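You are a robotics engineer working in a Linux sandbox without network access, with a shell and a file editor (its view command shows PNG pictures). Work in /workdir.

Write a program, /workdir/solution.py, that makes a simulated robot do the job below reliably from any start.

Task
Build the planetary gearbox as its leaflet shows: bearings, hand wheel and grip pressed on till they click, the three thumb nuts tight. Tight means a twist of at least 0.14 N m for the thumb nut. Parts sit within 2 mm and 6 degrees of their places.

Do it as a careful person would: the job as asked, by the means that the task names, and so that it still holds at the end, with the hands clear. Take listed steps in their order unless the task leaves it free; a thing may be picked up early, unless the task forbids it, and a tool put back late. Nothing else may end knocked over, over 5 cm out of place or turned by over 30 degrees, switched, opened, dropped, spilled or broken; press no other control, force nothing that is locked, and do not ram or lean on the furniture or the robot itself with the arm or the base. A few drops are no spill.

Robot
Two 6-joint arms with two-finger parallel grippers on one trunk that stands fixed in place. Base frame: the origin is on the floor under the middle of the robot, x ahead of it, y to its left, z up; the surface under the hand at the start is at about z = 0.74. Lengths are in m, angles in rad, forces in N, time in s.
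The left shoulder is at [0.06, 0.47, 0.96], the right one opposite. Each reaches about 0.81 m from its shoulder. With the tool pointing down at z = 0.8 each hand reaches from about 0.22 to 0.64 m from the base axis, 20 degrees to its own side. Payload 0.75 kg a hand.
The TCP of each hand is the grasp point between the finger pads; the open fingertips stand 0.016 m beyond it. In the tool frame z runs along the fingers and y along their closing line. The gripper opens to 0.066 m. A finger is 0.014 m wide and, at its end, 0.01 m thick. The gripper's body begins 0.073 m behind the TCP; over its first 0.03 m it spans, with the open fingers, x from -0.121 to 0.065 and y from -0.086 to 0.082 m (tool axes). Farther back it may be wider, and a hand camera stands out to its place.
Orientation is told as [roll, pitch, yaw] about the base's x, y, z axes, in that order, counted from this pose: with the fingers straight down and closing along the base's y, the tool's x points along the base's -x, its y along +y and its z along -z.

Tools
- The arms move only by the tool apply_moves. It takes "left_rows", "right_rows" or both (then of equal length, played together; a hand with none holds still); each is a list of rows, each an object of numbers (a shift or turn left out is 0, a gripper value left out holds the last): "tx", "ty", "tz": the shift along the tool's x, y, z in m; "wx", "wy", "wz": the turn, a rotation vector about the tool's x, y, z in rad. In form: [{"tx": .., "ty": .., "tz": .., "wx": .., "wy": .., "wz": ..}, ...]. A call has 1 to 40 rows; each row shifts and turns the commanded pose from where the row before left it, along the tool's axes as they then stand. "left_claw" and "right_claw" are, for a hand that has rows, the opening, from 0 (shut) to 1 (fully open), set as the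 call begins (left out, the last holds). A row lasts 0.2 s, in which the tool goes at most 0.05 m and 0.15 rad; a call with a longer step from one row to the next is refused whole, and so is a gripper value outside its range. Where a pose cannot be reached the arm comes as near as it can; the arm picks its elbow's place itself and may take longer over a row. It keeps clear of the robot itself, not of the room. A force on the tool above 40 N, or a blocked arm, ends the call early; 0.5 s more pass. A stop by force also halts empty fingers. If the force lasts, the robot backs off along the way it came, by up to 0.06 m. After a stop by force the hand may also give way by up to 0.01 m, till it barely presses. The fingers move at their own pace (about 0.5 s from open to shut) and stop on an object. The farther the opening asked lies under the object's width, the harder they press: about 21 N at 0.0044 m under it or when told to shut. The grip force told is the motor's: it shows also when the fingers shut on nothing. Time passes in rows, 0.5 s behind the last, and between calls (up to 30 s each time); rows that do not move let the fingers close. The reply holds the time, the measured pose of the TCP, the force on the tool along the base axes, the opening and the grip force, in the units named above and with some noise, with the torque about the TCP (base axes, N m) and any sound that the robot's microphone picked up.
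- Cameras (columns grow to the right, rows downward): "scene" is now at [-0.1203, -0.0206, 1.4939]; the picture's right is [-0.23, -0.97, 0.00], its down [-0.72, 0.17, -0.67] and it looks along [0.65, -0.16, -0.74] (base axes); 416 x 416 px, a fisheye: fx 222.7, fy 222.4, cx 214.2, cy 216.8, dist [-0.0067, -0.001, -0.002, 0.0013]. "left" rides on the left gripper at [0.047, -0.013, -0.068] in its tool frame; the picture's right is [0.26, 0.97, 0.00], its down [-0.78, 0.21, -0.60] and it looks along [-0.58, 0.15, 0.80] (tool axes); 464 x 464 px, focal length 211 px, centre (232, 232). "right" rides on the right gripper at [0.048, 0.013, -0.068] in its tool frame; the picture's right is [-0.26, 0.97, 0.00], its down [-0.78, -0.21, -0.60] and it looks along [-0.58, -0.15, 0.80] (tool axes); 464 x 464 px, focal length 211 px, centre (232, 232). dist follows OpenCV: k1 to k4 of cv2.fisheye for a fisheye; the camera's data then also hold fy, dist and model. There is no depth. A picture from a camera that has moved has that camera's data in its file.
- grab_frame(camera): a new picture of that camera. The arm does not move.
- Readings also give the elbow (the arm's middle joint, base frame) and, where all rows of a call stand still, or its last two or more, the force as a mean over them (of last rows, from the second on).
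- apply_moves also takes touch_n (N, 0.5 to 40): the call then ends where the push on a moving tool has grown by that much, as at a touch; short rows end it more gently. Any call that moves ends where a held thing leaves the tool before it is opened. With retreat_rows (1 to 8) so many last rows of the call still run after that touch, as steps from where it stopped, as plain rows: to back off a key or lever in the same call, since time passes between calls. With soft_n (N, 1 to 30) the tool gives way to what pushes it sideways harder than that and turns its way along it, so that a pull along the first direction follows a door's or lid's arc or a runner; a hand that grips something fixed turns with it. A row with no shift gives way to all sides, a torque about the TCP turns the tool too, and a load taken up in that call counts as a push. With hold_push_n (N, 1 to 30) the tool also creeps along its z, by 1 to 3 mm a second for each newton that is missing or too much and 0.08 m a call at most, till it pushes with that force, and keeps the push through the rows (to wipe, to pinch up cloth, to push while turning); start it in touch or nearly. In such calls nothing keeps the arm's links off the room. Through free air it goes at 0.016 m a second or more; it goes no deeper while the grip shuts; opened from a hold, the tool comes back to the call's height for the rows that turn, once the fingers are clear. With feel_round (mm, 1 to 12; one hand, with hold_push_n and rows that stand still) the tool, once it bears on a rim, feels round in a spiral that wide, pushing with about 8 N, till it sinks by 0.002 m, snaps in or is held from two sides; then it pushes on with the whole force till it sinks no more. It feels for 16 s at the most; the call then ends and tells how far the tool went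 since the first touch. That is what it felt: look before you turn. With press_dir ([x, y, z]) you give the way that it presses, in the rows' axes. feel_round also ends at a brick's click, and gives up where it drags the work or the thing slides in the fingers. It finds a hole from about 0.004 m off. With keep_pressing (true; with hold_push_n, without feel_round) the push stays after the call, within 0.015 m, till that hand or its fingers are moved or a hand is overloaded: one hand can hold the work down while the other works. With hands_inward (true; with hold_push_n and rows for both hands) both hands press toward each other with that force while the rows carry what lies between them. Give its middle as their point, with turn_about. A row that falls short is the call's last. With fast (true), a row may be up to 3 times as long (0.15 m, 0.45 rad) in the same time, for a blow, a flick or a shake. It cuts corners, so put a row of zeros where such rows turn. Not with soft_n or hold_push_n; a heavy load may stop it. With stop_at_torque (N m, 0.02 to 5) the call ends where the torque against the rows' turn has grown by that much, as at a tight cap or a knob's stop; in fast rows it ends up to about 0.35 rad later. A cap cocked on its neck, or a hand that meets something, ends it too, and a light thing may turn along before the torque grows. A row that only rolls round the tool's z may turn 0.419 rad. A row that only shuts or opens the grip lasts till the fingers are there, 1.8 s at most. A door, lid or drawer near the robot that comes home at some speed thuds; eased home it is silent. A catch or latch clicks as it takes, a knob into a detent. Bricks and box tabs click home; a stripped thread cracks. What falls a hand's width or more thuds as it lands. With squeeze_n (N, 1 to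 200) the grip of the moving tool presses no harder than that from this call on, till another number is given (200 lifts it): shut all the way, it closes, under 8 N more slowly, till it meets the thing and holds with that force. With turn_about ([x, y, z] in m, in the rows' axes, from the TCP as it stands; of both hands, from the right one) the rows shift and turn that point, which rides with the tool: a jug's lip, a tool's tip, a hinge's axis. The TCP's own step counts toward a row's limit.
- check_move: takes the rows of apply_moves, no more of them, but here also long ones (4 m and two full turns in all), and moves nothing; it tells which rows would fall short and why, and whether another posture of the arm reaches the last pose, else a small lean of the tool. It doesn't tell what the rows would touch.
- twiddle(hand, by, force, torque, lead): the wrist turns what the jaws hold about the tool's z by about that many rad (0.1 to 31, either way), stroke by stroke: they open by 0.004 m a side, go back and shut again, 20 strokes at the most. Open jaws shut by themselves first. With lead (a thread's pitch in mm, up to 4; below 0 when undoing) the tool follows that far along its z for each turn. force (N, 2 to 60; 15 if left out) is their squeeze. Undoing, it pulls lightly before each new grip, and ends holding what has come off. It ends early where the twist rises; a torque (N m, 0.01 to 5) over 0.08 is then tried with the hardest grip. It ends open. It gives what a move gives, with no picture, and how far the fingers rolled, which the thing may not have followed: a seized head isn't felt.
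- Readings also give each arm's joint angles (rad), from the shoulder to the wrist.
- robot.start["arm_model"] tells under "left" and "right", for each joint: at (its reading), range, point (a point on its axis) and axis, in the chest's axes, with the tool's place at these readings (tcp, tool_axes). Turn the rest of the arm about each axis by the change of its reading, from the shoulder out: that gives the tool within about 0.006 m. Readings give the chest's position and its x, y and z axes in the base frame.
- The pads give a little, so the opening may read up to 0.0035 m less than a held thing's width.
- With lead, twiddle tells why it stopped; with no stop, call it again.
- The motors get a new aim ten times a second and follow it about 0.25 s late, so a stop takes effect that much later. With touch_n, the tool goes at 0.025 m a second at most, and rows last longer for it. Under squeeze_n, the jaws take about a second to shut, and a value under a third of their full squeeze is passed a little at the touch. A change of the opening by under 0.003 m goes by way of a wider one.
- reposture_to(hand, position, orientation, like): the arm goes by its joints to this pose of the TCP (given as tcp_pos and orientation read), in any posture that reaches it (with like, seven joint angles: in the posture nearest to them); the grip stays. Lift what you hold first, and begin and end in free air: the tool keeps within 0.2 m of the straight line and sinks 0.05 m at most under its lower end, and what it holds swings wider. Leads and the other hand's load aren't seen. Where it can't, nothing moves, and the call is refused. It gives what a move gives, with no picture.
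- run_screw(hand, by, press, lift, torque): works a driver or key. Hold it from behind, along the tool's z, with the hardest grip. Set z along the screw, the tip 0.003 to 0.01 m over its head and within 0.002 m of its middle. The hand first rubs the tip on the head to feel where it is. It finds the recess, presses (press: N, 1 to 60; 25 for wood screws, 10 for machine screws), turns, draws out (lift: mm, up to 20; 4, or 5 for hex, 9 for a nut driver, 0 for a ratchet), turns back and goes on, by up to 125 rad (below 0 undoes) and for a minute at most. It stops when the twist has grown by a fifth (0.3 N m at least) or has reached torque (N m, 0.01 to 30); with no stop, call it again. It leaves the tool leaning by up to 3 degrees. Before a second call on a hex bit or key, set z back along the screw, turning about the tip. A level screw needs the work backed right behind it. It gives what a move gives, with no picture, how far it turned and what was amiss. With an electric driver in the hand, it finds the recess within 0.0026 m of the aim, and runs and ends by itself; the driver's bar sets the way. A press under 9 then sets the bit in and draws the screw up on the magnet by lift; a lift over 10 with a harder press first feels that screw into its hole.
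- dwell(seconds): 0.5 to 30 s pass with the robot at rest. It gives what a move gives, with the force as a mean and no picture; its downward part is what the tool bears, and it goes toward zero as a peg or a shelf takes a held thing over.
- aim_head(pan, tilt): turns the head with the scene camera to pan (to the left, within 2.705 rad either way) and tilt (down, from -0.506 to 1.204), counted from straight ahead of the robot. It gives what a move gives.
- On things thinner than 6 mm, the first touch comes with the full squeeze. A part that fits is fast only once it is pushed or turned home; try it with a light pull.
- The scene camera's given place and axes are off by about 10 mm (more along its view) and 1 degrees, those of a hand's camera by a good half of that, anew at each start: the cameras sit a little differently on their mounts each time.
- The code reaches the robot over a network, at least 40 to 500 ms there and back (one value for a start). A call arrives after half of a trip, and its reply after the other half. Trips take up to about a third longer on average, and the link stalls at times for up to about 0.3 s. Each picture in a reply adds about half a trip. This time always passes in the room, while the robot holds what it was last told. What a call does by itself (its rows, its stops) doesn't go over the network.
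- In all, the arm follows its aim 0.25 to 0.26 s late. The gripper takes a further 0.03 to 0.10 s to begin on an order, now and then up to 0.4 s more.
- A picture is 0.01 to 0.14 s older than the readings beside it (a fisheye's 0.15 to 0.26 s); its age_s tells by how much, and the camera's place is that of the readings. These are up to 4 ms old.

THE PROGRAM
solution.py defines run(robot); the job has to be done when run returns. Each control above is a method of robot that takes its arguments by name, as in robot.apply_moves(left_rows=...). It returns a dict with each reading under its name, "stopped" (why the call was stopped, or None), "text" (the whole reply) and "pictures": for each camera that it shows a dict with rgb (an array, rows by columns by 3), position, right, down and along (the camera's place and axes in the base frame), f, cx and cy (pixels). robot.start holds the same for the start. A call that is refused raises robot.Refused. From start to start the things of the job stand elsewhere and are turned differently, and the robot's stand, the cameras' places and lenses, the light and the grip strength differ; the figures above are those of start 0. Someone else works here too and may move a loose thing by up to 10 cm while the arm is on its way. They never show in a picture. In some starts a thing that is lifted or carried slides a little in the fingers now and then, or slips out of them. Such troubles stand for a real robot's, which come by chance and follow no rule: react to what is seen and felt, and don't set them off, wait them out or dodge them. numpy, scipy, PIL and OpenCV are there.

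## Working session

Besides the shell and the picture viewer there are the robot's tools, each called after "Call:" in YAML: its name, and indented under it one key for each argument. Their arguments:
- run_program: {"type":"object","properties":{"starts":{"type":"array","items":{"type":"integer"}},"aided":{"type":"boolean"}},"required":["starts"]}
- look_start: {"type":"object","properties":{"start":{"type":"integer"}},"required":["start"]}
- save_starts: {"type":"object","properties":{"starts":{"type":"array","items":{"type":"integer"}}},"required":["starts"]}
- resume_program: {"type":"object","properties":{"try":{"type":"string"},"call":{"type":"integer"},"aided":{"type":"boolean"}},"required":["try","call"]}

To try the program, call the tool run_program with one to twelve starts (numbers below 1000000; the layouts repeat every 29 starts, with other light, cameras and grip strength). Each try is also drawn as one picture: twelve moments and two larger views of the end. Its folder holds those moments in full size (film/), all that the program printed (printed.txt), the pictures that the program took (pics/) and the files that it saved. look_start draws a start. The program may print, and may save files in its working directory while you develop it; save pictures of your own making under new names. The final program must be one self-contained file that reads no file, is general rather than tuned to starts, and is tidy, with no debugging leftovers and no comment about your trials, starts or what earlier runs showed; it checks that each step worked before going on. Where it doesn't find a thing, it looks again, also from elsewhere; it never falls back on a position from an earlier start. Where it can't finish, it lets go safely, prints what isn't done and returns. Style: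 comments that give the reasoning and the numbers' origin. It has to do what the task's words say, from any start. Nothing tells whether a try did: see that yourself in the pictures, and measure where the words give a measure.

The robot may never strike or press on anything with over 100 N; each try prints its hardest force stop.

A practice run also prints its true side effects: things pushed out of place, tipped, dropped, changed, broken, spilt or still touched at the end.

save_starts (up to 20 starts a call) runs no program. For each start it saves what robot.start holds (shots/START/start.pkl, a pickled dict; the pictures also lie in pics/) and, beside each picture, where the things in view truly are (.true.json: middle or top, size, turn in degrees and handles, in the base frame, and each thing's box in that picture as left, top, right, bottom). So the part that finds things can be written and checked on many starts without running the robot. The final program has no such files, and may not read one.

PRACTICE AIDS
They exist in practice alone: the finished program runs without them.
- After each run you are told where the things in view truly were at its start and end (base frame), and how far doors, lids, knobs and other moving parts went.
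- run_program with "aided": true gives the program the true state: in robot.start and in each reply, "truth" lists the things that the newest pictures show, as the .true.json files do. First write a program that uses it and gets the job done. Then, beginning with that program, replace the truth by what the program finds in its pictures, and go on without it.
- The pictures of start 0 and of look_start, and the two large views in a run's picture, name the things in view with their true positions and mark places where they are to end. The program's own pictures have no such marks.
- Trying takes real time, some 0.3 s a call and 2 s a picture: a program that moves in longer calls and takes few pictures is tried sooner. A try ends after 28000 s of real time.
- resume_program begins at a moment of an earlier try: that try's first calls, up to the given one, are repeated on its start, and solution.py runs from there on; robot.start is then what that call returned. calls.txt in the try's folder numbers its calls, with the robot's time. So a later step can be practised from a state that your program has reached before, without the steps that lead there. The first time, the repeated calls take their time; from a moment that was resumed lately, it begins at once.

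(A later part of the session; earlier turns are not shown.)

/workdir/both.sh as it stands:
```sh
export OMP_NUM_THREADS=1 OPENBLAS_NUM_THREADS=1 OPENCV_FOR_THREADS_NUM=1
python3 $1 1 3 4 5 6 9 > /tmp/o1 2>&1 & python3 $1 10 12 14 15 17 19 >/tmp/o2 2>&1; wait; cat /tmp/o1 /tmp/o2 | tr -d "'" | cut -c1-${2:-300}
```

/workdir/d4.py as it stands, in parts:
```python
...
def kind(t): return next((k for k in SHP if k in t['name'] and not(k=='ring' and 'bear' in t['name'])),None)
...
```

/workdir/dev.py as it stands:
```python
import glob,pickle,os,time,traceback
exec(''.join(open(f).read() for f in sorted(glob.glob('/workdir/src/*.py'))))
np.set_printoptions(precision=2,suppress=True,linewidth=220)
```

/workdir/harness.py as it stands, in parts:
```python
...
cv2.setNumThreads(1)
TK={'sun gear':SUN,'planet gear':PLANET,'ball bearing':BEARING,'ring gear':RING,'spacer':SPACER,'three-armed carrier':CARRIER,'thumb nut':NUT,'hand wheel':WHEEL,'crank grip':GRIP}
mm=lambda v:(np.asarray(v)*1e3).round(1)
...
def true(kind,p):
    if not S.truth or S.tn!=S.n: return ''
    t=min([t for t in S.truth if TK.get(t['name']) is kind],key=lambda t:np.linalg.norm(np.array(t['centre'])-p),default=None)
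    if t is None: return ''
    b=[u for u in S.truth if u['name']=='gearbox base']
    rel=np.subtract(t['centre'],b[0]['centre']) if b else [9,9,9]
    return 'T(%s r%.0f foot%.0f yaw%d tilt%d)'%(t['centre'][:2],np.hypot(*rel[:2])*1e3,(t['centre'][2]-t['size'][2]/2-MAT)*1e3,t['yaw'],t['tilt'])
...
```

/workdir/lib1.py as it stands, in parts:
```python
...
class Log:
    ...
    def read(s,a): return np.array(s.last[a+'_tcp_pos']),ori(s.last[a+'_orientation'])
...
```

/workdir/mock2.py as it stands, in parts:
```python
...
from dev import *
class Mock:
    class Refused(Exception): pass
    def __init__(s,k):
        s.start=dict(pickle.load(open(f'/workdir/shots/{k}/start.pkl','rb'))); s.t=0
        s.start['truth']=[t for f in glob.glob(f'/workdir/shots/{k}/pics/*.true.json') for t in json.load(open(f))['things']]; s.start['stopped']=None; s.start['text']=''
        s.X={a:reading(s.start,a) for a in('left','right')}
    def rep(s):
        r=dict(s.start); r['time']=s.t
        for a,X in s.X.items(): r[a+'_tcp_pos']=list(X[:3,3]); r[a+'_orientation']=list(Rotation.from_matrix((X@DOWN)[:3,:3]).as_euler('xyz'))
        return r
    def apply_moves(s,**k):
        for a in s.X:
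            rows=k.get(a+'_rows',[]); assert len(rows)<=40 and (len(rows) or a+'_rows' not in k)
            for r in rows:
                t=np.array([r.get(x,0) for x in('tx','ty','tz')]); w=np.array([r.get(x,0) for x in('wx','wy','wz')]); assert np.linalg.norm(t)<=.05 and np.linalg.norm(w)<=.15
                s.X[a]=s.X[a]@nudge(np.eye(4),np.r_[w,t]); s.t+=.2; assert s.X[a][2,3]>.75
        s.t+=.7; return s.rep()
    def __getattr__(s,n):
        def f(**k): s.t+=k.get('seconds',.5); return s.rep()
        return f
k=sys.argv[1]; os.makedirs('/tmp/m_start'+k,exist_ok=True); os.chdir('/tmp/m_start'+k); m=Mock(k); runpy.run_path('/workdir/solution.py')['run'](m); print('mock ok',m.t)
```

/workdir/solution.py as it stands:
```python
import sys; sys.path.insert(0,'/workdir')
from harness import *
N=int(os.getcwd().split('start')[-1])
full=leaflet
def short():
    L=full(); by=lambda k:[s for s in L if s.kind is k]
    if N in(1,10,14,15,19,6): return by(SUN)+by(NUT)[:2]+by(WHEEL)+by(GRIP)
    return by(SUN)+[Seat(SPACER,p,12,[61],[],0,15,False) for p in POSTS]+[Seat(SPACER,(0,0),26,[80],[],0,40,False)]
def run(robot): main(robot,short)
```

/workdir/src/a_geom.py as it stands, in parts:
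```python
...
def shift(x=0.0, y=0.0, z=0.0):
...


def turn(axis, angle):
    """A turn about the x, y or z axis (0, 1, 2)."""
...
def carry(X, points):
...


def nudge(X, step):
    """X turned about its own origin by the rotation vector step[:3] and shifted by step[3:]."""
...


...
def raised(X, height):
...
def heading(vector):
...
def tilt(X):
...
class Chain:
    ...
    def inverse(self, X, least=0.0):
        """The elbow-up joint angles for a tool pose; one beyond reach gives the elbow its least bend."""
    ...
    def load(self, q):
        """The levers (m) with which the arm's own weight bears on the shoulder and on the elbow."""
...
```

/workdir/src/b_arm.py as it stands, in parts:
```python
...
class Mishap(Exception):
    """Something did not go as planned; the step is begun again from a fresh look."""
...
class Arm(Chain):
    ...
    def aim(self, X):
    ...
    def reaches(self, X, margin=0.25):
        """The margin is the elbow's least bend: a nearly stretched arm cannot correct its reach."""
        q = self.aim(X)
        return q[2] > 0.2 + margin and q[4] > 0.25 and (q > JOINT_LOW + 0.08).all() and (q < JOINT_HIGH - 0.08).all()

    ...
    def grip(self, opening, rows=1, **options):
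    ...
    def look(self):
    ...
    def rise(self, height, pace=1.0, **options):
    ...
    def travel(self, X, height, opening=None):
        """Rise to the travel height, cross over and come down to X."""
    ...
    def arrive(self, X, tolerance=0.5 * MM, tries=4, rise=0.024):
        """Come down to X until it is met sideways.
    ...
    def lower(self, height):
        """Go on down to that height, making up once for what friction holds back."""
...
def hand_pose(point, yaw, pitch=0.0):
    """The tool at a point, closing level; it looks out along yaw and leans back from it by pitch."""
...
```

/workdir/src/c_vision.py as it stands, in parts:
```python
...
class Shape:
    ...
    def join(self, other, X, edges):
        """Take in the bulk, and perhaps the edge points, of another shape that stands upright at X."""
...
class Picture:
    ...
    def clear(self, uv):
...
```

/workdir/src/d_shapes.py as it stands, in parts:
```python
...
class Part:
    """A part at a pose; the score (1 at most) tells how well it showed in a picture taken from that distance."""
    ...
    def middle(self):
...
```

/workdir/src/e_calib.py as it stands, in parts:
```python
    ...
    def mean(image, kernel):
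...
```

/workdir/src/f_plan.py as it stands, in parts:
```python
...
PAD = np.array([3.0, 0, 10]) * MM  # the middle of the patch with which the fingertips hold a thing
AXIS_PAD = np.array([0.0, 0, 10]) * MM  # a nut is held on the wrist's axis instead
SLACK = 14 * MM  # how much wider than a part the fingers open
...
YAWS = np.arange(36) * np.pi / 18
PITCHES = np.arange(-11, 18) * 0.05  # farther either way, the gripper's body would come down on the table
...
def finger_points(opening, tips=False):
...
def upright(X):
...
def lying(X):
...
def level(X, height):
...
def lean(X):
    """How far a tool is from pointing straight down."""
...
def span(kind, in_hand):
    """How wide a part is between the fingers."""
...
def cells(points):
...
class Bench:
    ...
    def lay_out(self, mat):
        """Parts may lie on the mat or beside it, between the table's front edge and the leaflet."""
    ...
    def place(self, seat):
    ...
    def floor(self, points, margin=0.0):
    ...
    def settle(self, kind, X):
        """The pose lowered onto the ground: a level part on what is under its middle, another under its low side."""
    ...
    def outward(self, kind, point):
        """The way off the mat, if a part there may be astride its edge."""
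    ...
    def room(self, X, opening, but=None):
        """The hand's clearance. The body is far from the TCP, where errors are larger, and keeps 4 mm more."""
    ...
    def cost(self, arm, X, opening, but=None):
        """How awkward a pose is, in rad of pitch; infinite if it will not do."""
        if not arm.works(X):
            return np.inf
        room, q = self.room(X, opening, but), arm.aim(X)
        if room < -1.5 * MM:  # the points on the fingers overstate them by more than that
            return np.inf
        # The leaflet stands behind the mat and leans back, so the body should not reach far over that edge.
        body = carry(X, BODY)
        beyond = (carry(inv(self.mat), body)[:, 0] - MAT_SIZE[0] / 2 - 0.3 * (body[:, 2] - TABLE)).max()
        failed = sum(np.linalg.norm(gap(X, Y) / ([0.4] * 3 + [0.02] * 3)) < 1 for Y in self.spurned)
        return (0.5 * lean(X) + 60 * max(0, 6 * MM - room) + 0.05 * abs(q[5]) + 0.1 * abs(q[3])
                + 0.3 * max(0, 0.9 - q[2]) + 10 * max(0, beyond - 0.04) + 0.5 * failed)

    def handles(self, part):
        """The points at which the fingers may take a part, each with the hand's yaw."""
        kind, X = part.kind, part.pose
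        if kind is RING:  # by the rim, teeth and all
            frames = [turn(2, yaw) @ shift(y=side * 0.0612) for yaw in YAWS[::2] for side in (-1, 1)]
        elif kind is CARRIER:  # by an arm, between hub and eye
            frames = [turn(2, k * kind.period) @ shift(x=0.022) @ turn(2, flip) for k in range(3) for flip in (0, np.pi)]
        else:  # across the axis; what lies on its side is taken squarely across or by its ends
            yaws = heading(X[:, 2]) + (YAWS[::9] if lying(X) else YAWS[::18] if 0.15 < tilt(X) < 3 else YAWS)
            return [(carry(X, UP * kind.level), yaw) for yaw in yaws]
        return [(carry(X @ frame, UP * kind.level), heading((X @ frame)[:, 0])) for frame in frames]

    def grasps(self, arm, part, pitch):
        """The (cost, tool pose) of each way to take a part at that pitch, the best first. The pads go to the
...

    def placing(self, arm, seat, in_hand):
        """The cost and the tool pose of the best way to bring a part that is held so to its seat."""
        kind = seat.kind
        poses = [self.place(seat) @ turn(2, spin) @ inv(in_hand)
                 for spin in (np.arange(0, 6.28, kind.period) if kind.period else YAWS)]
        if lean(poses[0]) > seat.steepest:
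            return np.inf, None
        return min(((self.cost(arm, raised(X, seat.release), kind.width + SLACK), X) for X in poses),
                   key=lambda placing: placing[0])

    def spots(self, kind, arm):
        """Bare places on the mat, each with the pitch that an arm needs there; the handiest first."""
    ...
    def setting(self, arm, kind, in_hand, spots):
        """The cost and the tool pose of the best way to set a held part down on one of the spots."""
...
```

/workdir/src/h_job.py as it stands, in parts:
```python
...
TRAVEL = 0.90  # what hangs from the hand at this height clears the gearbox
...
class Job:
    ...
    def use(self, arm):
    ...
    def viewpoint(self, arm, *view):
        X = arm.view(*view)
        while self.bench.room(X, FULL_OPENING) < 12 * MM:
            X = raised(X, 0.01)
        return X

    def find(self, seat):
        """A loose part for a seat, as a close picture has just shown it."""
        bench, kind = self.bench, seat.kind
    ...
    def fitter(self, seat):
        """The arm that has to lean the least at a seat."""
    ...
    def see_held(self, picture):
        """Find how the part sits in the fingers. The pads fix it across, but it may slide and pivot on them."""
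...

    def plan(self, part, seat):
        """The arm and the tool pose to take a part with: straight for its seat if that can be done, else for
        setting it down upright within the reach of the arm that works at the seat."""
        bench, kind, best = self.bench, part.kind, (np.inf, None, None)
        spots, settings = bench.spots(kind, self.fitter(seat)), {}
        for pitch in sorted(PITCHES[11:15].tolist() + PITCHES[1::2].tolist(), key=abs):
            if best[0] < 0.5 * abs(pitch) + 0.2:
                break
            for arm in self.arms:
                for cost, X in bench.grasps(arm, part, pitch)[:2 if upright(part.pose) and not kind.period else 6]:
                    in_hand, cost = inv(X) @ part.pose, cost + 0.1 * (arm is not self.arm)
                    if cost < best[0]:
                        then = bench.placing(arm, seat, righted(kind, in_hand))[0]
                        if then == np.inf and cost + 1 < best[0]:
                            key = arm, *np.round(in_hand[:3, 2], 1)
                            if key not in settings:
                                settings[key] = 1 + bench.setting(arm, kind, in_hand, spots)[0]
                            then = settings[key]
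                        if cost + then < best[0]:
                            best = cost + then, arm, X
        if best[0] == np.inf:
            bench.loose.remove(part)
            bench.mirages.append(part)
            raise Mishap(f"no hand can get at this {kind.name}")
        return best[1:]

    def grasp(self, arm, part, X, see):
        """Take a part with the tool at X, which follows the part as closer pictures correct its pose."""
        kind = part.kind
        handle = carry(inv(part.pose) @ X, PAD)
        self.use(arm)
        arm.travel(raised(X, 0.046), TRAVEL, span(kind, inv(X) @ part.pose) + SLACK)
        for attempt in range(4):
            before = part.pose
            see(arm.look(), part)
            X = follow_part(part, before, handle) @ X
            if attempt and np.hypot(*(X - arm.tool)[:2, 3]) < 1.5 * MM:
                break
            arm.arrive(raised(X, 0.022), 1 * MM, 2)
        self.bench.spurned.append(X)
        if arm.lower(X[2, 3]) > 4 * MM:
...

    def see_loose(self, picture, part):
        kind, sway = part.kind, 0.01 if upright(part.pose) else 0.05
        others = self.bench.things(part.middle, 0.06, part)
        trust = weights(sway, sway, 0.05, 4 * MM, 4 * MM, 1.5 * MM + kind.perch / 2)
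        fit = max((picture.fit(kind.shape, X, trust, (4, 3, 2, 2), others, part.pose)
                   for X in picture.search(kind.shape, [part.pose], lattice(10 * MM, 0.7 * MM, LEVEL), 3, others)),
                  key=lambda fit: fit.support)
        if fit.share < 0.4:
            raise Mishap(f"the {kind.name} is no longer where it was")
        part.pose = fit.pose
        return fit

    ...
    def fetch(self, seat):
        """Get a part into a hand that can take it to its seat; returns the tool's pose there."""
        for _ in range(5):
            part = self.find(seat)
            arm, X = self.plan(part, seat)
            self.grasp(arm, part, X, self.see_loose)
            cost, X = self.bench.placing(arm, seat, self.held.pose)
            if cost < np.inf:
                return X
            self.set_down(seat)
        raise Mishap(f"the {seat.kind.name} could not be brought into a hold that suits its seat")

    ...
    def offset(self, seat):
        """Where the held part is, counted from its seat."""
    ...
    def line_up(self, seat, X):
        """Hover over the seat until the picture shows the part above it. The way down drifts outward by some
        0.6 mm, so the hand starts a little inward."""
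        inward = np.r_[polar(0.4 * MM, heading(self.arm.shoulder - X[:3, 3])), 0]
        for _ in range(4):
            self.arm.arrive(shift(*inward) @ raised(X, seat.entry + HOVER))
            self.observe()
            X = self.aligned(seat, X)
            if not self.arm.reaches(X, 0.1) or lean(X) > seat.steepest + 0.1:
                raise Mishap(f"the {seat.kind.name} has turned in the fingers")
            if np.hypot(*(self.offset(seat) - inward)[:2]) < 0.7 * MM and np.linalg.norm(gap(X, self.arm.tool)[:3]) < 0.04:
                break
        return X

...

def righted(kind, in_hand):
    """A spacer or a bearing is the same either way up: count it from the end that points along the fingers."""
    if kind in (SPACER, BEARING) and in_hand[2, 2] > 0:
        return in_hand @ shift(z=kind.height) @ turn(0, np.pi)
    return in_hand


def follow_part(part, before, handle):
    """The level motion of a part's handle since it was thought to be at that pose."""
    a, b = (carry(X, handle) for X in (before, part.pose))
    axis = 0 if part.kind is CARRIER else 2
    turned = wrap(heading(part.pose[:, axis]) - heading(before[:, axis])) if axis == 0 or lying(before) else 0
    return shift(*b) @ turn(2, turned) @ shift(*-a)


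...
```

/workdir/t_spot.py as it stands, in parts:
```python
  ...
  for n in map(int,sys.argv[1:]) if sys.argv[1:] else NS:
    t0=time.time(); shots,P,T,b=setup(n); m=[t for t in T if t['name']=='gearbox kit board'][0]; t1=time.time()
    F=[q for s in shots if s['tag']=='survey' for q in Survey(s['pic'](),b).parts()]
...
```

```bash
cd /workdir && cat > mock3.py <<'EOF'
"""dry run of the planning and motion logic with the vision stubbed out"""
import sys,json
from dev import *
import dev
src=open('mock2.py').read(); exec(src[src.index('class Mock'):src.index("k=sys.argv[1]")])
TK={'sun gear':SUN,'planet gear':PLANET,'ball bearing':BEARING,'ring gear':RING,'spacer':SPACER,'three-armed carrier':CARRIER,'thumb nut':NUT,'hand wheel':WHEEL,'crank grip':GRIP}
rng=np.random.default_rng(0); out=[]
def bearings(j):
    T=[]
    for t in j.link.robot.start['truth']:
        if not any(u['name']==t['name'] and np.linalg.norm(np.subtract(u['centre'],t['centre']))<.005 for u in T): T.append(t)
    b=j.bench; g=lambda n:[t for t in T if t['name']==n][0]; t=g('gearbox base'); b.base=shift(*t['centre'][:2],MAT)@turn(2,np.radians(t['yaw']+90))
    t=g('gearbox kit board'); b.lay_out(shift(*t['centre'][:2],MAT)@turn(2,np.radians(t['yaw']+90))); b.clutter[:]=False; j.arm=j.arms[0]
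    for t in T:
        if t['name'] in TK:
            k=TK[t['name']]; o=b.outward(k,np.array(t['centre'])); y=o if o is not None and 3<t['tilt']<60 else rng.uniform(0,6.28)
            X=shift(*t['centre'])@turn(2,y)@turn(1,np.radians(t['tilt']))@shift(z=-t['size'][2]/2); b.loose.append(Part(k,b.settle(k,X)))
    for k in KINDS:
        for _ in range(k.count-sum(p.kind is k for p in b.loose)): b.loose.append(Part(k,shift(*b.spots(k,j.arms[1])[0][1])))
Job.take_bearings=bearings; dev.note=lambda *a:None; dev.locate=lambda p,part,b:Fit(part.pose,0,1,1); Arm.look=lambda a:None; Arm.drag=lambda a,q:0*q
Job.see_held=Job.see_base=Job.see_loose=Job.see_square=Job.probe=lambda *a:None
def inspect(j,s): j.link.clicks+=getattr(s,'n',0); s.n=1; return Part(s.kind,j.bench.place(s))
Job.inspect=inspect
_plan=Job.plan
def plan(j,p,s):
    c=time.process_time(); a,X=_plan(j,p,s); c=time.process_time()-c; out.append('%s%s%s%s%s'%(p.kind.name[-4:],'/t%d'%np.degrees(tilt(p.pose)) if tilt(p.pose)>.1 else '',a.side[0].upper(),'%.2f'%lean(X) if lean(X)>.01 else '','(%.0fs)'%c if c>2 else '')); return a,X
Job.plan=plan; _sd=Job.set_down
def sd(j,s):
    _sd(j,s); p=j.bench.loose[-1]; t=tilt(p.pose); out[-1]+='>%.2f,%.2f t%d'%(*p.pose[:2,3],np.degrees(t))
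    if min(t,np.pi-t)<.4: p.pose=level(p.pose,MAT)
Job.set_down=sd
for k in sys.argv[1:]:
    m=Mock(k); out.clear(); c=time.process_time()
    try: dev.run(m)
    except Exception: print(traceback.format_exc()[-600:])
    print(k,'t%.0f cpu%.0f'%(m.t,time.process_time()-c),' '.join(o for o in out if len(o)>5))
EOF
sh both.sh mock3.py 600
```

```text
"/workdir/mock3.py", line 34, in <module>
    try: dev.run(m)
         ~~~~~~~^^^
  File "<string>", line 1830, in run
  File "/workdir/mock3.py", line 13, in bearings
    t=g(gearbox kit board); b.lay_out(shift(*t[centre][:2],MAT)@turn(2,np.radians(t[yaw]+90))); b.clutter[:]=False; j.arm=j.arms[0]
  File "/workdir/mock3.py", line 12, in <lambda>
    b=j.bench; g=lambda n:[t for t in T if t[name]==n][0]; t=g(gearbox base); b.base=shift(*t[centre][:2],MAT)@turn(2,np.radians(t[yaw]+90))
                          ~~~~~~~~~~~~~~~~~~~~~~~~~~~~~~^^^
IndexError: list index out of range

1 t0 cpu0 
"/workdir/mock3.py", line 34, in <module>
    try: dev.run(m)
         ~~~~~~~^^^
  File "<string>", line 1830, in run
  File "/workdir/mock3.py", line 13, in bearings
    t=g(gearbox kit board); b.lay_out(shift(*t[centre][:2],MAT)@turn(2,np.radians(t[yaw]+90))); b.clutter[:]=False; j.arm=j.arms[0]
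  File "/workdir/mock3.py", line 12, in <lambda>
    b=j.bench; g=lambda n:[t for t in T if t[name]==n][0]; t=g(gearbox base); b.base=shift(*t[centre][:2],MAT)@turn(2,np.radians(t[yaw]+90))
                          ~~~~~~~~~~~~~~~~~~~~~~~~~~~~~~^^^
IndexError: list index out of range

3 t0 cpu0 
"/workdir/mock3.py", line 34, in <module>
    try: dev.run(m)
         ~~~~~~~^^^
  File "<string>", line 1830, in run
  File "/workdir/mock3.py", line 13, in bearings
    t=g(gearbox kit board); b.lay_out(shift(*t[centre][:2],MAT)@turn(2,np.radians(t[yaw]+90))); b.clutter[:]=False; j.arm=j.arms[0]
  File "/workdir/mock3.py", line 12, in <lambda>
    b=j.bench; g=lambda n:[t for t in T if t[name]==n][0]; t=g(gearbox base); b.base=shift(*t[centre][:2],MAT)@turn(2,np.radians(t[yaw]+90))
                          ~~~~~~~~~~~~~~~~~~~~~~~~~~~~~~^^^
IndexError: list index out of range

4 t0 cpu0 
"/workdir/mock3.py", line 34, in <module>
    try: dev.run(m)
         ~~~~~~~^^^
  File "<string>", line 1830, in run
  File "/workdir/mock3.py", line 13, in bearings
    t=g(gearbox kit board); b.lay_out(shift(*t[centre][:2],MAT)@turn(2,np.radians(t[yaw]+90))); b.clutter[:]=False; j.arm=j.arms[0]
  File "/workdir/mock3.py", line 12, in <lambda>
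    b=j.bench; g=lambda n:[t for t in T if t[name]==n][0]; t=g(gearbox base); b.base=shift(*t[centre][:2],MAT)@turn(2,np.radians(t[yaw]+90))
                          ~~~~~~~~~~~~~~~~~~~~~~~~~~~~~~^^^
IndexError: list index out of range

5 t0 cpu0 
"/workdir/mock3.py", line 34, in <module>
    try: dev.run(m)
         ~~~~~~~^^^
  File "<string>", line 1830, in run
  File "/workdir/mock3.py", line 13, in bearings
    t=g(gearbox kit board); b.lay_out(shift(*t[centre][:2],MAT)@turn(2,np.radians(t[yaw]+90))); b.clutter[:]=False; j.arm=j.arms[0]
  File "/workdir/mock3.py", line 12, in <lambda>
    b=j.bench; g=lambda n:[t for t in T if t[name]==n][0]; t=g(gearbox base); b.base=shift(*t[centre][:2],MAT)@turn(2,np.radians(t[yaw]+90))
                          ~~~~~~~~~~~~~~~~~~~~~~~~~~~~~~^^^
IndexError: list index out of range

6 t0 cpu0 
"/workdir/mock3.py", line 34, in <module>
    try: dev.run(m)
         ~~~~~~~^^^
  File "<string>", line 1830, in run
  File "/workdir/mock3.py", line 13, in bearings
    t=g(gearbox kit board); b.lay_out(shift(*t[centre][:2],MAT)@turn(2,np.radians(t[yaw]+90))); b.clutter[:]=False; j.arm=j.arms[0]
  File "/workdir/mock3.py", line 12, in <lambda>
    b=j.bench; g=lambda n:[t for t in T if t[name]==n][0]; t=g(gearbox base); b.base=shift(*t[centre][:2],MAT)@turn(2,np.radians(t[yaw]+90))
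                          ~~~~~~~~~~~~~~~~~~~~~~~~~~~~~~^^^
IndexError: list index out of range

9 t0 cpu0 
"/workdir/mock3.py", line 34, in <module>
    try: dev.run(m)
         ~~~~~~~^^^
  File "<string>", line 1830, in run
  File "/workdir/mock3.py", line 13, in bearings
    t=g(gearbox kit board); b.lay_out(shift(*t[centre][:2],MAT)@turn(2,np.radians(t[yaw]+90))); b.clutter[:]=False; j.arm=j.arms[0]
  File "/workdir/mock3.py", line 12, in <lambda>
    b=j.bench; g=lambda n:[t for t in T if t[name]==n][0]; t=g(gearbox base); b.base=shift(*t[centre][:2],MAT)@turn(2,np.radians(t[yaw]+90))
                          ~~~~~~~~~~~~~~~~~~~~~~~~~~~~~~^^^
IndexError: list index out of range

10 t0 cpu0 
"/workdir/mock3.py", line 34, in <module>
    try: dev.run(m)
         ~~~~~~~^^^
  File "<string>", line 1830, in run
  File "/workdir/mock3.py", line 13, in bearings
    t=g(gearbox kit board); b.lay_out(shift(*t[centre][:2],MAT)@turn(2,np.radians(t[yaw]+90))); b.clutter[:]=False; j.arm=j.arms[0]
  File "/workdir/mock3.py", line 12, in <lambda>
    b=j.bench; g=lambda n:[t for t in T if t[name]==n][0]; t=g(gearbox base); b.base=shift(*t[centre][:2],MAT)@turn(2,np.radians(t[yaw]+90))
                          ~~~~~~~~~~~~~~~~~~~~~~~~~~~~~~^^^
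IndexError: list index out of range

12 t0 cpu0 
"/workdir/mock3.py", line 34, in <module>
    try: dev.run(m)
         ~~~~~~~^^^
  File "<string>", line 1830, in run
  File "/workdir/mock3.py", line 13, in bearings
    t=g(gearbox kit board); b.lay_out(shift(*t[centre][:2],MAT)@turn(2,np.radians(t[yaw]+90))); b.clutter[:]=False; j.arm=j.arms[0]
  File "/workdir/mock3.py", line 12, in <lambda>
    b=j.bench; g=lambda n:[t for t in T if t[name]==n][0]; t=g(gearbox base); b.base=shift(*t[centre][:2],MAT)@turn(2,np.radians(t[yaw]+90))
                          ~~~~~~~~~~~~~~~~~~~~~~~~~~~~~~^^^
IndexError: list index out of range

14 t0 cpu0 
"/workdir/mock3.py", line 34, in <module>
    try: dev.run(m)
         ~~~~~~~^^^
  File "<string>", line 1830, in run
  File "/workdir/mock3.py", line 13, in bearings
    t=g(gearbox kit board); b.lay_out(shift(*t[centre][:2],MAT)@turn(2,np.radians(t[yaw]+90))); b.clutter[:]=False; j.arm=j.arms[0]
  File "/workdir/mock3.py", line 12, in <lambda>
    b=j.bench; g=lambda n:[t for t in T if t[name]==n][0]; t=g(gearbox base); b.base=shift(*t[centre][:2],MAT)@turn(2,np.radians(t[yaw]+90))
                          ~~~~~~~~~~~~~~~~~~~~~~~~~~~~~~^^^
IndexError: list index out of range

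15 t0 cpu0 
"/workdir/mock3.py", line 34, in <module>
    try: dev.run(m)
         ~~~~~~~^^^
  File "<string>", line 1830, in run
  File "/workdir/mock3.py", line 13, in bearings
    t=g(gearbox kit board); b.lay_out(shift(*t[centre][:2],MAT)@turn(2,np.radians(t[yaw]+90))); b.clutter[:]=False; j.arm=j.arms[0]
  File "/workdir/mock3.py", line 12, in <lambda>
    b=j.bench; g=lambda n:[t for t in T if t[name]==n][0]; t=g(gearbox base); b.base=shift(*t[centre][:2],MAT)@turn(2,np.radians(t[yaw]+90))
                          ~~~~~~~~~~~~~~~~~~~~~~~~~~~~~~^^^
IndexError: list index out of range

17 t0 cpu0 
"/workdir/mock3.py", line 34, in <module>
    try: dev.run(m)
         ~~~~~~~^^^
  File "<string>", line 1830, in run
  File "/workdir/mock3.py", line 13, in bearings
    t=g(gearbox kit board); b.lay_out(shift(*t[centre][:2],MAT)@turn(2,np.radians(t[yaw]+90))); b.clutter[:]=False; j.arm=j.arms[0]
  File "/workdir/mock3.py", line 12, in <lambda>
    b=j.bench; g=lambda n:[t for t in T if t[name]==n][0]; t=g(gearbox base); b.base=shift(*t[centre][:2],MAT)@turn(2,np.radians(t[yaw]+90))
                          ~~~~~~~~~~~~~~~~~~~~~~~~~~~~~~^^^
IndexError: list index out of range

19 t0 cpu0 
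```

```bash
cd /workdir && python3 - <<'EOF'
s=open('mock3.py').read()
s=s.replace("for t in j.link.robot.start['truth']:","for t in pickle.load(open(f'runs/019_start{k_}/log.pkl','rb'))[2]:").replace("for k in sys.argv[1:]:\n    m=Mock(k); out","for k_ in sys.argv[1:]:\n    k=k_; m=Mock(k); out")
s=s.replace("print(traceback.format_exc()[-600:])","print(traceback.format_exc()[-600:]); break")
open('mock3.py','w').write(s)
EOF
sh both.sh mock3.py 600 | head -40
```

```text
1 t822 cpu20 gear/t19R0.30 gear/t14R ringR0.10 acerL0.30 acerR0.10  nut/t48L0.80(3s)  nutL0.50(4s)>0.42,0.13 t0
3 t854 cpu16 gear/t19L gearR0.05 gear/t15R0.10 gear/t21R0.30 ringR0.05 ringR0.05 acerR0.05 rierL0.30 acer/t90R0.80(2s)>0.33,0.11 t12 gripR0.40
4 t893 cpu69 gearR0.50(2s)>0.36,-0.04 t0 gearL0.05 gear/t22R gear/t15R0.10 ringR0.40(5s) ringR0.40(6s) ringR0.10 acerR0.40(7s) acerR0.40(8s) acerR0.10 rierL0.70>0.51,0.21 t0 ringR0.30(6s) acer/t90L0.80(21s)>0.50,0.24 t12 gripR0.50
no hand can get at this spacer
Stopped: no spacer was found. Not fitted: spacer, hand wheel, grip
5 t799 cpu9 gearL0.05 gear/t19R acerR0.20
6 t881 cpu27 gearR0.20 gear/t17L0.30 gear/t17R gear/t19R0.30 ringR0.30(2s) ringR0.30(2s) acerL0.30 acerR0.70>0.46,0.07 t0 acerR0.30 rierL0.40 ringR0.20(3s)  nutL0.05 acerR0.20 gripR0.30(3s)
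the planet gear has turned in the fingers
no hand can get at this spacer
Stopped: no spacer was found. Not fitted: spacer, hand wheel, grip
9 t856 cpu21 gear/t18L0.10 gearR0.10>0.32,-0.08 t0 ringR0.15(2s) ringR0.10 acerR0.15 acerR0.10 rierL0.30 ringR0.10  nut/t48L0.80(2s)  nutL0.20>0.49,0.20 t0
10 t843 cpu38 gear/t22L gearR0.30 gear/t17R0.20 ringR0.05 rierR0.30  nutR0.05  nut/t50L0.50(22s)>0.34,-0.13 t0 heelL0.15 gripR0.05
12 t921 cpu21 gear/t18L0.10 gearR0.60>0.32,0.17 t0 gear/t17R0.30 gearR0.20 ringL0.30(3s) acerL0.50 acerL0.80>0.54,0.34 t0 acerL0.70>0.52,0.27 t0 ringR0.10 acerL0.80>0.44,0.14 t0 gripR0.30
the planet gear has turned in the fingers
14 t985 cpu39 gearL0.50>0.55,0.25 t0 gearR0.40(3s)>0.38,0.03 t0 ringL0.05 ringL0.30(2s) ringL0.50(2s) acerL0.40(3s) acerR0.50 rierL0.15 ringR(3s)>0.38,0.01 t0  nut/t10L0.05  nut/t34L0.05>0.54,0.39 t0  nut/t90L0.80(3s)>0.55,0.38 t12 acerR(3s)>0.37,-0.01 t0 gripR0.80>0.38,0.04 t0
no hand can get at this planet gear
Stopped: no planet gear was found. Not fitted: planet gear, ball bearing, ball bearing, ball bearing, ring gear, spacer, spacer, spacer, carrier, ball bearing, thumb nut, thumb nut, thumb nut, spacer, hand wheel, grip
15 t262 cpu3 gearL0.40
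the ball bearing has turned in the fingers
the thumb nut could not be brought into a hold that suits its seat
the thumb nut could not be brought into a hold that suits its seat
the thumb nut could not be brought into a hold that suits its seat
the thumb nut could not be brought into a hold that suits its seat
the thumb nut could not be brought into a hold that suits its seat
the thumb nut could not be brought into a hold that suits its seat
the thumb nut could not be brought into a hold that suits its seat
the thumb nut could not be brought into a hold that suits its seat
Stopped: the thumb nut could not be fitted. Not fitted: thumb nut, thumb nut, spacer, hand wheel, grip
17 t1612 cpu95 gearR0.20(3s) gearR0.30 gearR0.50(5s)>0.36,0.13 t0 ringR0.20(3s) ringR0.15(3s)>0.35,-0.01 t0 acerL0.50 acerR0.15(4s) acerR0.50>0.37,0.11 t0 rierR0.60>0.39,-0.10 t0 rierL0.30(3s) ringR0.30(7s)  nutL>0.49,0.21 t0  nutL>0.49,0.20 t0  nutL>0.49,0.21 t0  nutL>0.49,0.21 t0  nutL>0.49,0.21 t0  nutL>0.48,0.20 t0  nutL>0.48,0.21 t0  nutL>0.48,0.21 t0  nutL>0.48,0.21 t0  nutL>0.48,0.21 t0  nutL>0.49,0.21 t0  nutL>0.49,0.20 t0  nutL>0.48,0.21 t0  nutL>0.48,0.21 t0  nutL>0.48,0.21 t0  nutL>0.49,0.21 t0  nutL>0.49,0.21 t0  nutL>0.49,0.21 t0  nutL>0.49,0.21 t0  nutL>0.48,0.21 t0  nutL>0.49,0.
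19 t921 cpu64 gearR0.50(4s)>0.36,-0.04 t0 gearL0.05 gearR0.50(5s) gear/t21R0.20 ringR0.50(5s)>0.35,0.13 t0 ringR0.40(6s) ringR0.10 acerR0.50(7s) acerR0.50>0.35,0.13 t0 rierL0.40 ringR0.30(5s)  nut/t10L0.10(3s) acerR0.30(6s) gripR0.40(9s)
```

```bash
cd /workdir && python3 - <<'EOF'
s=open('src/b_arm.py').read()
s=s.replace('''        q = self.aim(X)
        return q[2] > 0.2 + margin''','''        if np.linalg.norm(X[:3, 3] - X[:3, 2] * WRIST_TO_TCP - self.shoulder) > 0.606:
            return False
        q = self.inverse(X) - self.offsets
        return q[2] > 0.2 + margin''')
open('src/b_arm.py','w').write(s)
s=open('src/h_job.py').read()
s=s.replace("if not self.arm.reaches(X, 0.1) or lean(X) > seat.steepest + 0.1:","if lean(X) > seat.steepest + 0.1:")
s=s.replace('''                break
        return X

    def passes''','''                break
        if np.hypot(*self.offset(seat)[:2]) > 3 * MM:
            raise Mishap(f"the {seat.kind.name} could not be lined up")
        return X

    def passes''')
open('src/h_job.py','w').write(s)
s=open('src/f_plan.py').read()
s=s.replace("room, q = self.room(X, opening, but), arm.aim(X)","room, q = self.room(X, opening, but), arm.inverse(X)")
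open('src/f_plan.py','w').write(s)
s=open('mock3.py').read()
s=s.replace("    c=time.process_time(); a,X=_plan(j,p,s)","""    c=time.process_time()
    try: a,X=_plan(j,p,s)
    except Mishap:
        b=j.bench; print(p.kind.name,carry(inv(b.mat),p.middle),p.pose[:3,2],'near',[(q.kind.name,mm(q.middle-p.middle)) for q in b.loose if np.linalg.norm(q.middle-p.middle)<.07],[[len(b.grasps(a,p,x)) for x in PITCHES[1::3]] for a in j.arms]); raise
    pass""").replace("rng=np","mm=lambda v:(np.asarray(v)*1e3).round(); rng=np").replace("k=k_; m=Mock(k);","k=k_; m=Mock(k); rng=np.random.default_rng(int(k)+int(os.environ.get('SEED',0)));")
open('mock3.py','w').write(s)
EOF
(python3 mock3.py 5 9 15 4; SEED=1 python3 mock3.py 5 9 )| cut -c1-400 | grep -v "^[0-9]* t"
```

```text
spacer [ 0.1  -0.36 -0.  ] [-0.74  0.67  0.  ] near [] [[0, 0, 0, 0, 0, 0, 0, 0, 0, 0], [0, 0, 0, 0, 0, 0, 0, 0, 0, 0]]
no hand can get at this spacer
Stopped: no spacer was found. Not fitted: spacer, hand wheel, grip
spacer [ 0.18 -0.07 -0.  ] [ 0.87 -0.49  0.  ] near [] [[0, 0, 0, 0, 0, 0, 0, 0, 0, 0], [0, 0, 0, 0, 0, 0, 0, 0, 0, 0]]
no hand can get at this spacer
Stopped: no spacer was found. Not fitted: spacer, hand wheel, grip
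planet gear [ 0.16 -0.2   0.01] [0.39 0.   0.92] near [] [[0, 0, 0, 0, 0, 0, 0, 0, 0, 0], [0, 0, 0, 0, 0, 0, 0, 0, 0, 0]]
no hand can get at this planet gear
Stopped: no planet gear was found. Not fitted: planet gear, ball bearing, ball bearing, ball bearing, ring gear, spacer, spacer, spacer, carrier, ball bearing, thumb nut, thumb nut, thumb nut, spacer, hand wheel, grip
spacer [ 0.1  -0.36 -0.  ] [-0.67 -0.74  0.  ] near [] [[0, 0, 0, 0, 0, 0, 0, 0, 0, 0], [0, 0, 0, 0, 0, 0, 0, 0, 0, 0]]
no hand can get at this spacer
Stopped: no spacer was found. Not fitted: spacer, hand wheel, grip
the spacer could not be brought into a hold that suits its seat
the spacer could not be brought into a hold that suits its seat
the spacer could not be brought into a hold that suits its seat
the spacer could not be brought into a hold that suits its seat
the spacer could not be brought into a hold that suits its seat
the spacer could not be brought into a hold that suits its seat
the spacer could not be brought into a hold that suits its seat
the spacer could not be brought into a hold that suits its seat
Stopped: the spacer could not be fitted. Not fitted: spacer, hand wheel, grip
```

```bash
cd /workdir && python3 - <<'EOF'
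s=open('src/f_plan.py').read()
a=s.index('    def handles'); b=s.index('    def placing')
s=s[:a]+'''    def grasps(self, arm, part, pitch, cramped):
        """The (cost, tool pose, opening) of each way to take a part at that pitch, the best first. The pads go to
        the handle, or as near as keeps the fingertips off the ground and above the part's foot. Where it is cramped,
        the fingers open less, and may take the part askew or off their middle."""
        found, kind = [], part.kind
        pad = AXIS_PAD if kind is NUT else PAD
        for point, yaw in handles(part):
            for aside in (0, -4 * MM, 4 * MM)[:3 if cramped else 1]:
                X = hand_pose(point, yaw, pitch) @ shift(*-pad) @ shift(x=aside)
                slant = abs(X[:3, 1] @ part.pose[:3, 2])
                askew = min(slant, np.sqrt(abs(1 - slant ** 2)))
                if askew > (0.6 if cramped else 0.2) or not arm.reaches(X):
                    continue
                opening = min(FULL_OPENING, span(kind, inv(X) @ part.pose) + SLACK / (1 + cramped))
                tips = carry(X, finger_points(opening, tips=True))
                ground = np.maximum(self.floor(tips, 2 * MM * (not cramped)), part.pose[2, 3] * upright(part.pose))
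                X = raised(X, max(0.0, (ground + 1.5 * MM - tips[:, 2]).max()))
                depth = point[2] - carry(X, finger_points(0, tips=True))[:, 2].min() - 2 * MM * lying(part.pose)
                if depth > -1 * MM:
                    found.append((self.cost(arm, X, opening, part) + 100 * max(0, 2.5 * MM - depth) + 2 * askew
                                  + 50 * abs(aside) + self.clutter[cells(tips)].mean() * (kind is not SUN), X, opening))
        return sorted((grasp for grasp in found if grasp[0] < np.inf), key=lambda grasp: grasp[0])

'''+s[b:]
s+='''

def handles(part):
    """The points at which the fingers may take a part, each with the hand's yaw."""
    kind, X = part.kind, part.pose
    if kind is RING:  # by the rim, teeth and all
        frames = [turn(2, yaw) @ shift(y=side * 0.0612) for yaw in YAWS[::2] for side in (-1, 1)]
    elif kind is CARRIER:  # by an arm, between hub and eye
        frames = [turn(2, k * kind.period) @ shift(x=0.022) @ turn(2, flip) for k in range(3) for flip in (0, np.pi)]
    else:
        return [(carry(X, UP * kind.level), heading(X[:, 2]) + yaw) for yaw in YAWS]
    return [(carry(X @ frame, UP * kind.level), heading((X @ frame)[:, 0])) for frame in frames]


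def gripped(part, X):
    """A part's pose in a tool at X once the pads have drawn it into their middle and set it square."""
    in_hand, kind = inv(X) @ part.pose, part.kind
    handle = min((carry(inv(X), point) for point, _ in handles(part)), key=lambda point: np.linalg.norm(point - PAD))
    axis = in_hand[:3, 2]
    square = axis * ([1, 0, 1] if abs(axis[1]) < 0.7 else [0, 1, 0])
    spin = Rotation.align_vectors([square], [axis])[0].as_rotvec()
    return righted(kind, nudge(shift(*handle * [1, 0, 1]), np.r_[spin, 0, 0, 0]) @ shift(*-handle) @ in_hand)


def righted(kind, in_hand):
    """A spacer or a bearing is the same either way up: count it from the end that points along the fingers."""
    if kind in (SPACER, BEARING) and in_hand[2, 2] > 0:
        return in_hand @ shift(z=kind.height) @ turn(0, np.pi)
    return in_hand
'''
open('src/f_plan.py','w').write(s)
s=open('src/h_job.py').read()
a=s.index('def righted'); b=s.index('def follow_part'); s=s[:a]+s[b:]
a=s.index('    def plan('); b=s.index('    def see_loose')
s=s[:a]+'''    def plan(self, part, seat):
        """The arm, tool pose and opening to take a part with: straight for its seat if that can be done, else for
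        setting it down upright within the reach of the arm that works at the seat."""
        bench, kind, best = self.bench, part.kind, (np.inf,)
        spots, sequels = bench.spots(kind, self.fitter(seat)), {}
        for cramped in (False, True):
            for pitch in sorted(PITCHES[12:15:2].tolist() + PITCHES[1::2].tolist() + [0.85], key=abs):
                if best[0] < 1.5 * cramped + 0.5 * abs(pitch) + 0.3:
                    break
                for arm in self.arms:
                    for cost, X, opening in bench.grasps(arm, part, pitch, cramped)[:8]:
                        in_hand, cost = gripped(part, X), cost + 1.5 * cramped + 0.1 * (arm is not self.arm)
                        if cost > best[0]:
                            break
                        key = arm, *np.round(np.r_[in_hand[:3, 2] * 10, in_hand[:2, 3] * 50]), kind is WHEEL and cost
                        if key not in sequels:
                            sequels[key] = bench.placing(arm, seat, in_hand)[0]
                            if sequels[key] == np.inf and cost + 1 < best[0]:
                                sequels[key] = 1 + bench.setting(arm, kind, in_hand, spots)[0]
                        best = min(best, (cost + sequels[key], arm, X, opening), key=lambda way: way[0])
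        if best[0] == np.inf:
            bench.loose.remove(part)
            bench.mirages.append(part)
            raise Mishap(f"no hand can get at this {kind.name}")
        return best[1:]

    def grasp(self, part, arm, X, opening):
        """Take a part with the tool at X, which follows the part as closer pictures correct its pose."""
        kind, handle = part.kind, carry(inv(part.pose) @ X, PAD)
        self.use(arm)
        arm.travel(raised(X, 0.046), TRAVEL, opening)
        for attempt in range(4):
            before = part.pose
            self.see_loose(arm.look(), part)
            X = follow_part(part, before, handle) @ X
            if attempt and np.hypot(*(X - arm.tool)[:2, 3]) < 1.5 * MM:
                break
            arm.arrive(raised(X, 0.022), 1 * MM, 2)
        self.bench.spurned.append(X)
        if arm.lower(X[2, 3]) > 4 * MM:
            raise Mishap(f"the fingers did not get down beside the {kind.name}")
        arm.grip(0, 3)
        self.held = Part(kind, gripped(part, arm.tool))
        self.bench.loose.remove(part)
        if arm.rise(0.04)["stopped"]:
            raise Mishap(f"the {kind.name} did not come up")
        self.see_held(arm.look())
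        self.held.pose = righted(kind, self.held.pose)
        self.bench.spurned.pop()

'''+s[b:]
s=s.replace('''            arm, X = self.plan(part, seat)
            self.grasp(arm, part, X, self.see_loose)
            cost, X = self.bench.placing(arm, seat, self.held.pose)''','''            self.grasp(part, *self.plan(part, seat))
            cost, X = self.bench.placing(self.arm, seat, self.held.pose)''')
open('src/h_job.py','w').write(s)
s=open('mock3.py').read()
s=s.replace("try: a,X=_plan(j,p,s)","try: a,X,w=_plan(j,p,s)").replace("return a,X\n","return a,X,w\n").replace("b.grasps(a,p,x)","b.grasps(a,p,x,True)")
open('mock3.py','w').write(s)
EOF
SEED=1 sh both.sh mock3.py 420 | uniq | head -40
```

```text
1 t833 cpu14 gear/t19R0.30 gear/t14R ringR0.10 acerL0.30 acerR0.10  nut/t48L0.80(3s)  nutL0.50(3s)>0.42,0.13 t0
3 t863 cpu17 gear/t19L gearR0.10 gear/t15R0.10 gear/t21R0.30 ringR0.10 rierL0.30 acer/t90R0.85(9s)>0.33,0.11 t9 gripR0.40
carrier [0.14 0.02 0.01] [0. 0. 1.] near [] [[0, 0, 0, 0, 0, 0, 0, 0, 0, 0], [0, 0, 0, 0, 0, 0, 0, 0, 0, 0]]
no hand can get at this carrier
Stopped: no carrier was found. Not fitted: carrier, ball bearing, thumb nut, thumb nut, thumb nut, spacer, hand wheel, grip
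4 t650 cpu22 gearR0.50>0.37,-0.03 t0 gearL0.05 gear/t22R gear/t15R0.10 ringR0.40(3s) ringR0.40(3s) ringR0.10 acerR0.50(4s) acerR0.40(5s) acerR0.10
5 t836 cpu22 gearL0.05 gear/t19R acerR0.20 acer/t90R0.85(15s)>0.32,0.14 t9 heelL0.40
6 t880 cpu17 gearR0.20 gear/t17L0.30 gear/t17R gear/t19R0.30 ringR0.30 ringR0.30 acerL0.30 acerR0.70>0.45,0.07 t0 acerR0.30 rierL0.40 ringR0.20  nutL0.05 acerR0.20 gripR0.30
9 t975 cpu36 gear/t18L0.10 gearR0.10 ringR0.10 ringR0.10 acerR0.10 acerR0.10 rierL0.60>0.51,0.27 t0 ringR0.10  nut/t48L0.80(2s)  nutL0.20>0.49,0.20 t0 acer/t90R0.80>0.30,-0.03 t90 acer/t90L(16s)>0.48,0.20 t89 acer/t89L0.85(3s)>0.47,0.19 t9 gripR0.10
10 t851 cpu27 gear/t22L gearR0.40 gear/t17R0.20 rierR0.40  nutR0.10  nut/t50L0.50(18s)>0.34,-0.13 t0 heelL0.15
12 t928 cpu13 gear/t18L gearR0.60>0.32,0.17 t0 gear/t17R0.20 gearR0.20 ringL0.30 acerL0.50 acerL0.80>0.54,0.34 t0 acerL0.70>0.51,0.26 t0 ringR0.10 acerL0.80>0.44,0.14 t0 gripR0.30
14 t1036 cpu28 gearL0.50 gearR0.40>0.38,0.03 t0 gearR>0.38,0.01 t0 ringL0.05 ringL0.30 ringL0.50 acerL0.40 acerR0.50 rierL0.05 ringR>0.38,0.01 t0  nut/t10L0.05  nut/t34L0.50  nut/t90L(2s)>0.56,0.47 t90  nut/t90L0.85(4s)>0.55,0.38 t9 acerR>0.37,-0.01 t0 gripR0.80>0.38,0.04 t0
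15 t879 cpu12 gearL0.40 gear/t22L0.80>0.33,0.07 t17 ringL0.15 acerL0.20 acerL0.50>0.55,0.34 t0 acerL0.50 ringL0.40  nut/t10L0.05  nut/t36L0.50 acerR>0.32,0.03 t0
carrier [ 0.12 -0.08  0.01] [0. 0. 1.] near [] [[0, 0, 0, 0, 0, 0, 0, 0, 0, 0], [0, 0, 0, 0, 0, 0, 0, 0, 0, 0]]
no hand can get at this carrier
Stopped: no carrier was found. Not fitted: carrier, ball bearing, thumb nut, thumb nut, thumb nut, spacer, hand wheel, grip
17 t694 cpu20 gearR0.20 gearR0.20 gearR0.50(3s)>0.36,0.13 t0 ringR0.20 ringR0.20 ringR0.50(4s)>0.36,0.12 t0 acerL0.50 acerR0.20 acerR0.50>0.36,0.12 t0
19 t881 cpu36 gearR0.50(3s)>0.36,-0.04 t0 gearL0.05 gearR0.40(3s) gear/t21R0.20 ringR0.40(4s) ringR0.40(4s) ringR0.10 acerR0.50(4s) acerR0.50>0.35,0.13 t0 rierL0.30 ringR0.30(3s)  nut/t10L0.10 acerR0.30(3s) gripR0.40(4s)
```

```bash
cd /workdir && python3 - <<'EOF'
s=open('src/f_plan.py').read()
a=s.index('def handles'); b=s.index('def righted')
s=s[:a]+'''def handles(part):
    """The points at which the fingers may take a part, each with the hand's yaw and how far that is askew."""
    kind, X = part.kind, part.pose
    if kind is RING:  # by the rim, teeth and all
        frames = [X @ turn(2, yaw) @ shift(y=side * 0.0612) for yaw in YAWS[::2] for side in (-1, 1)]
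        return [(carry(frame, UP * kind.level), heading(frame[:, 0]), 0) for frame in frames]
    if kind is CARRIER:  # by an arm, between hub and eye
        frames = [X @ turn(2, k * kind.period) @ shift(x=0.022) for k in range(3)]
        return [(carry(frame, UP * kind.level), heading(frame[:, 0]) + flip + askew, abs(askew))
                for frame in frames for flip in (0, np.pi) for askew in (0, -0.18, 0.18, -0.4, 0.4)]
    slants = np.abs(np.sin(tilt(X)) * np.sin(YAWS))  # across the axis, or else by the ends
    return [(carry(X, UP * kind.level), heading(X[:, 2]) + yaw, min(slant, np.sqrt(1 - slant ** 2)))
            for yaw, slant in zip(YAWS, slants)]


def gripped(part, X):
    """A part's pose in a tool at X once the pads have drawn it into their middle and set it square."""
    in_hand, kind = inv(X) @ part.pose, part.kind
    handle = min((carry(inv(X), point) for point, *_ in handles(part)), key=lambda point: np.linalg.norm(point - PAD))
    axis = in_hand[:3, 2]
    lines = [axis, handle - carry(in_hand, UP * kind.level)] if kind is CARRIER else [axis]
    square = [line * ([1, 0, 1] if abs(axis[1]) < 0.7 else [0, 1, 0]) for line in lines]
    spin = Rotation.align_vectors(square, lines, [1, 1000][:len(lines)])[0].as_rotvec()
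    return righted(kind, nudge(shift(*handle * [1, 0, 1]), np.r_[spin, 0, 0, 0]) @ shift(*-handle) @ in_hand)


'''+s[b:]
s=s.replace('''        for point, yaw in handles(part):''','''        for point, yaw, askew in handles(part):''').replace('''                slant = abs(X[:3, 1] @ part.pose[:3, 2])
                askew = min(slant, np.sqrt(abs(1 - slant ** 2)))
''','')
open('src/f_plan.py','w').write(s)
EOF
SEED=1 python3 mock3.py 4 17 | uniq | cut -c1-300 | head
```

```text
4 t900 cpu32 gearR0.50>0.37,-0.03 t0 gearL0.05 gear/t22R gear/t15R0.10 ringR0.40(3s) ringR0.40(3s) ringR0.10 acerR0.50(3s) acerR0.40(4s) acerR0.10 rierL0.70>0.51,0.21 t0 ringR0.30(2s) acer/t90L0.85(9s)>0.50,0.24 t9 gripR0.40
the thumb nut could not be brought into a hold that suits its seat
Stopped: the thumb nut could not be fitted. Not fitted: thumb nut, thumb nut, spacer, hand wheel, grip
17 t1630 cpu64 gearR0.20 gearR0.20 gearR0.50(3s)>0.36,0.13 t0 ringR0.20 ringR0.20 ringR0.50(4s)>0.36,0.12 t0 acerL0.50 acerR0.20 acerR0.50>0.36,0.12 t0 rierR0.50>0.39,-0.09 t0 rierR0.40(3s) ringR0.30(3s)  nutL>0.49,0.20 t0  nutL>0.49,0.20 t0  nutL>0.49,0.20 t0  nutL>0.49,0.20 t0  nutL>0.48,0.21 t0  
```

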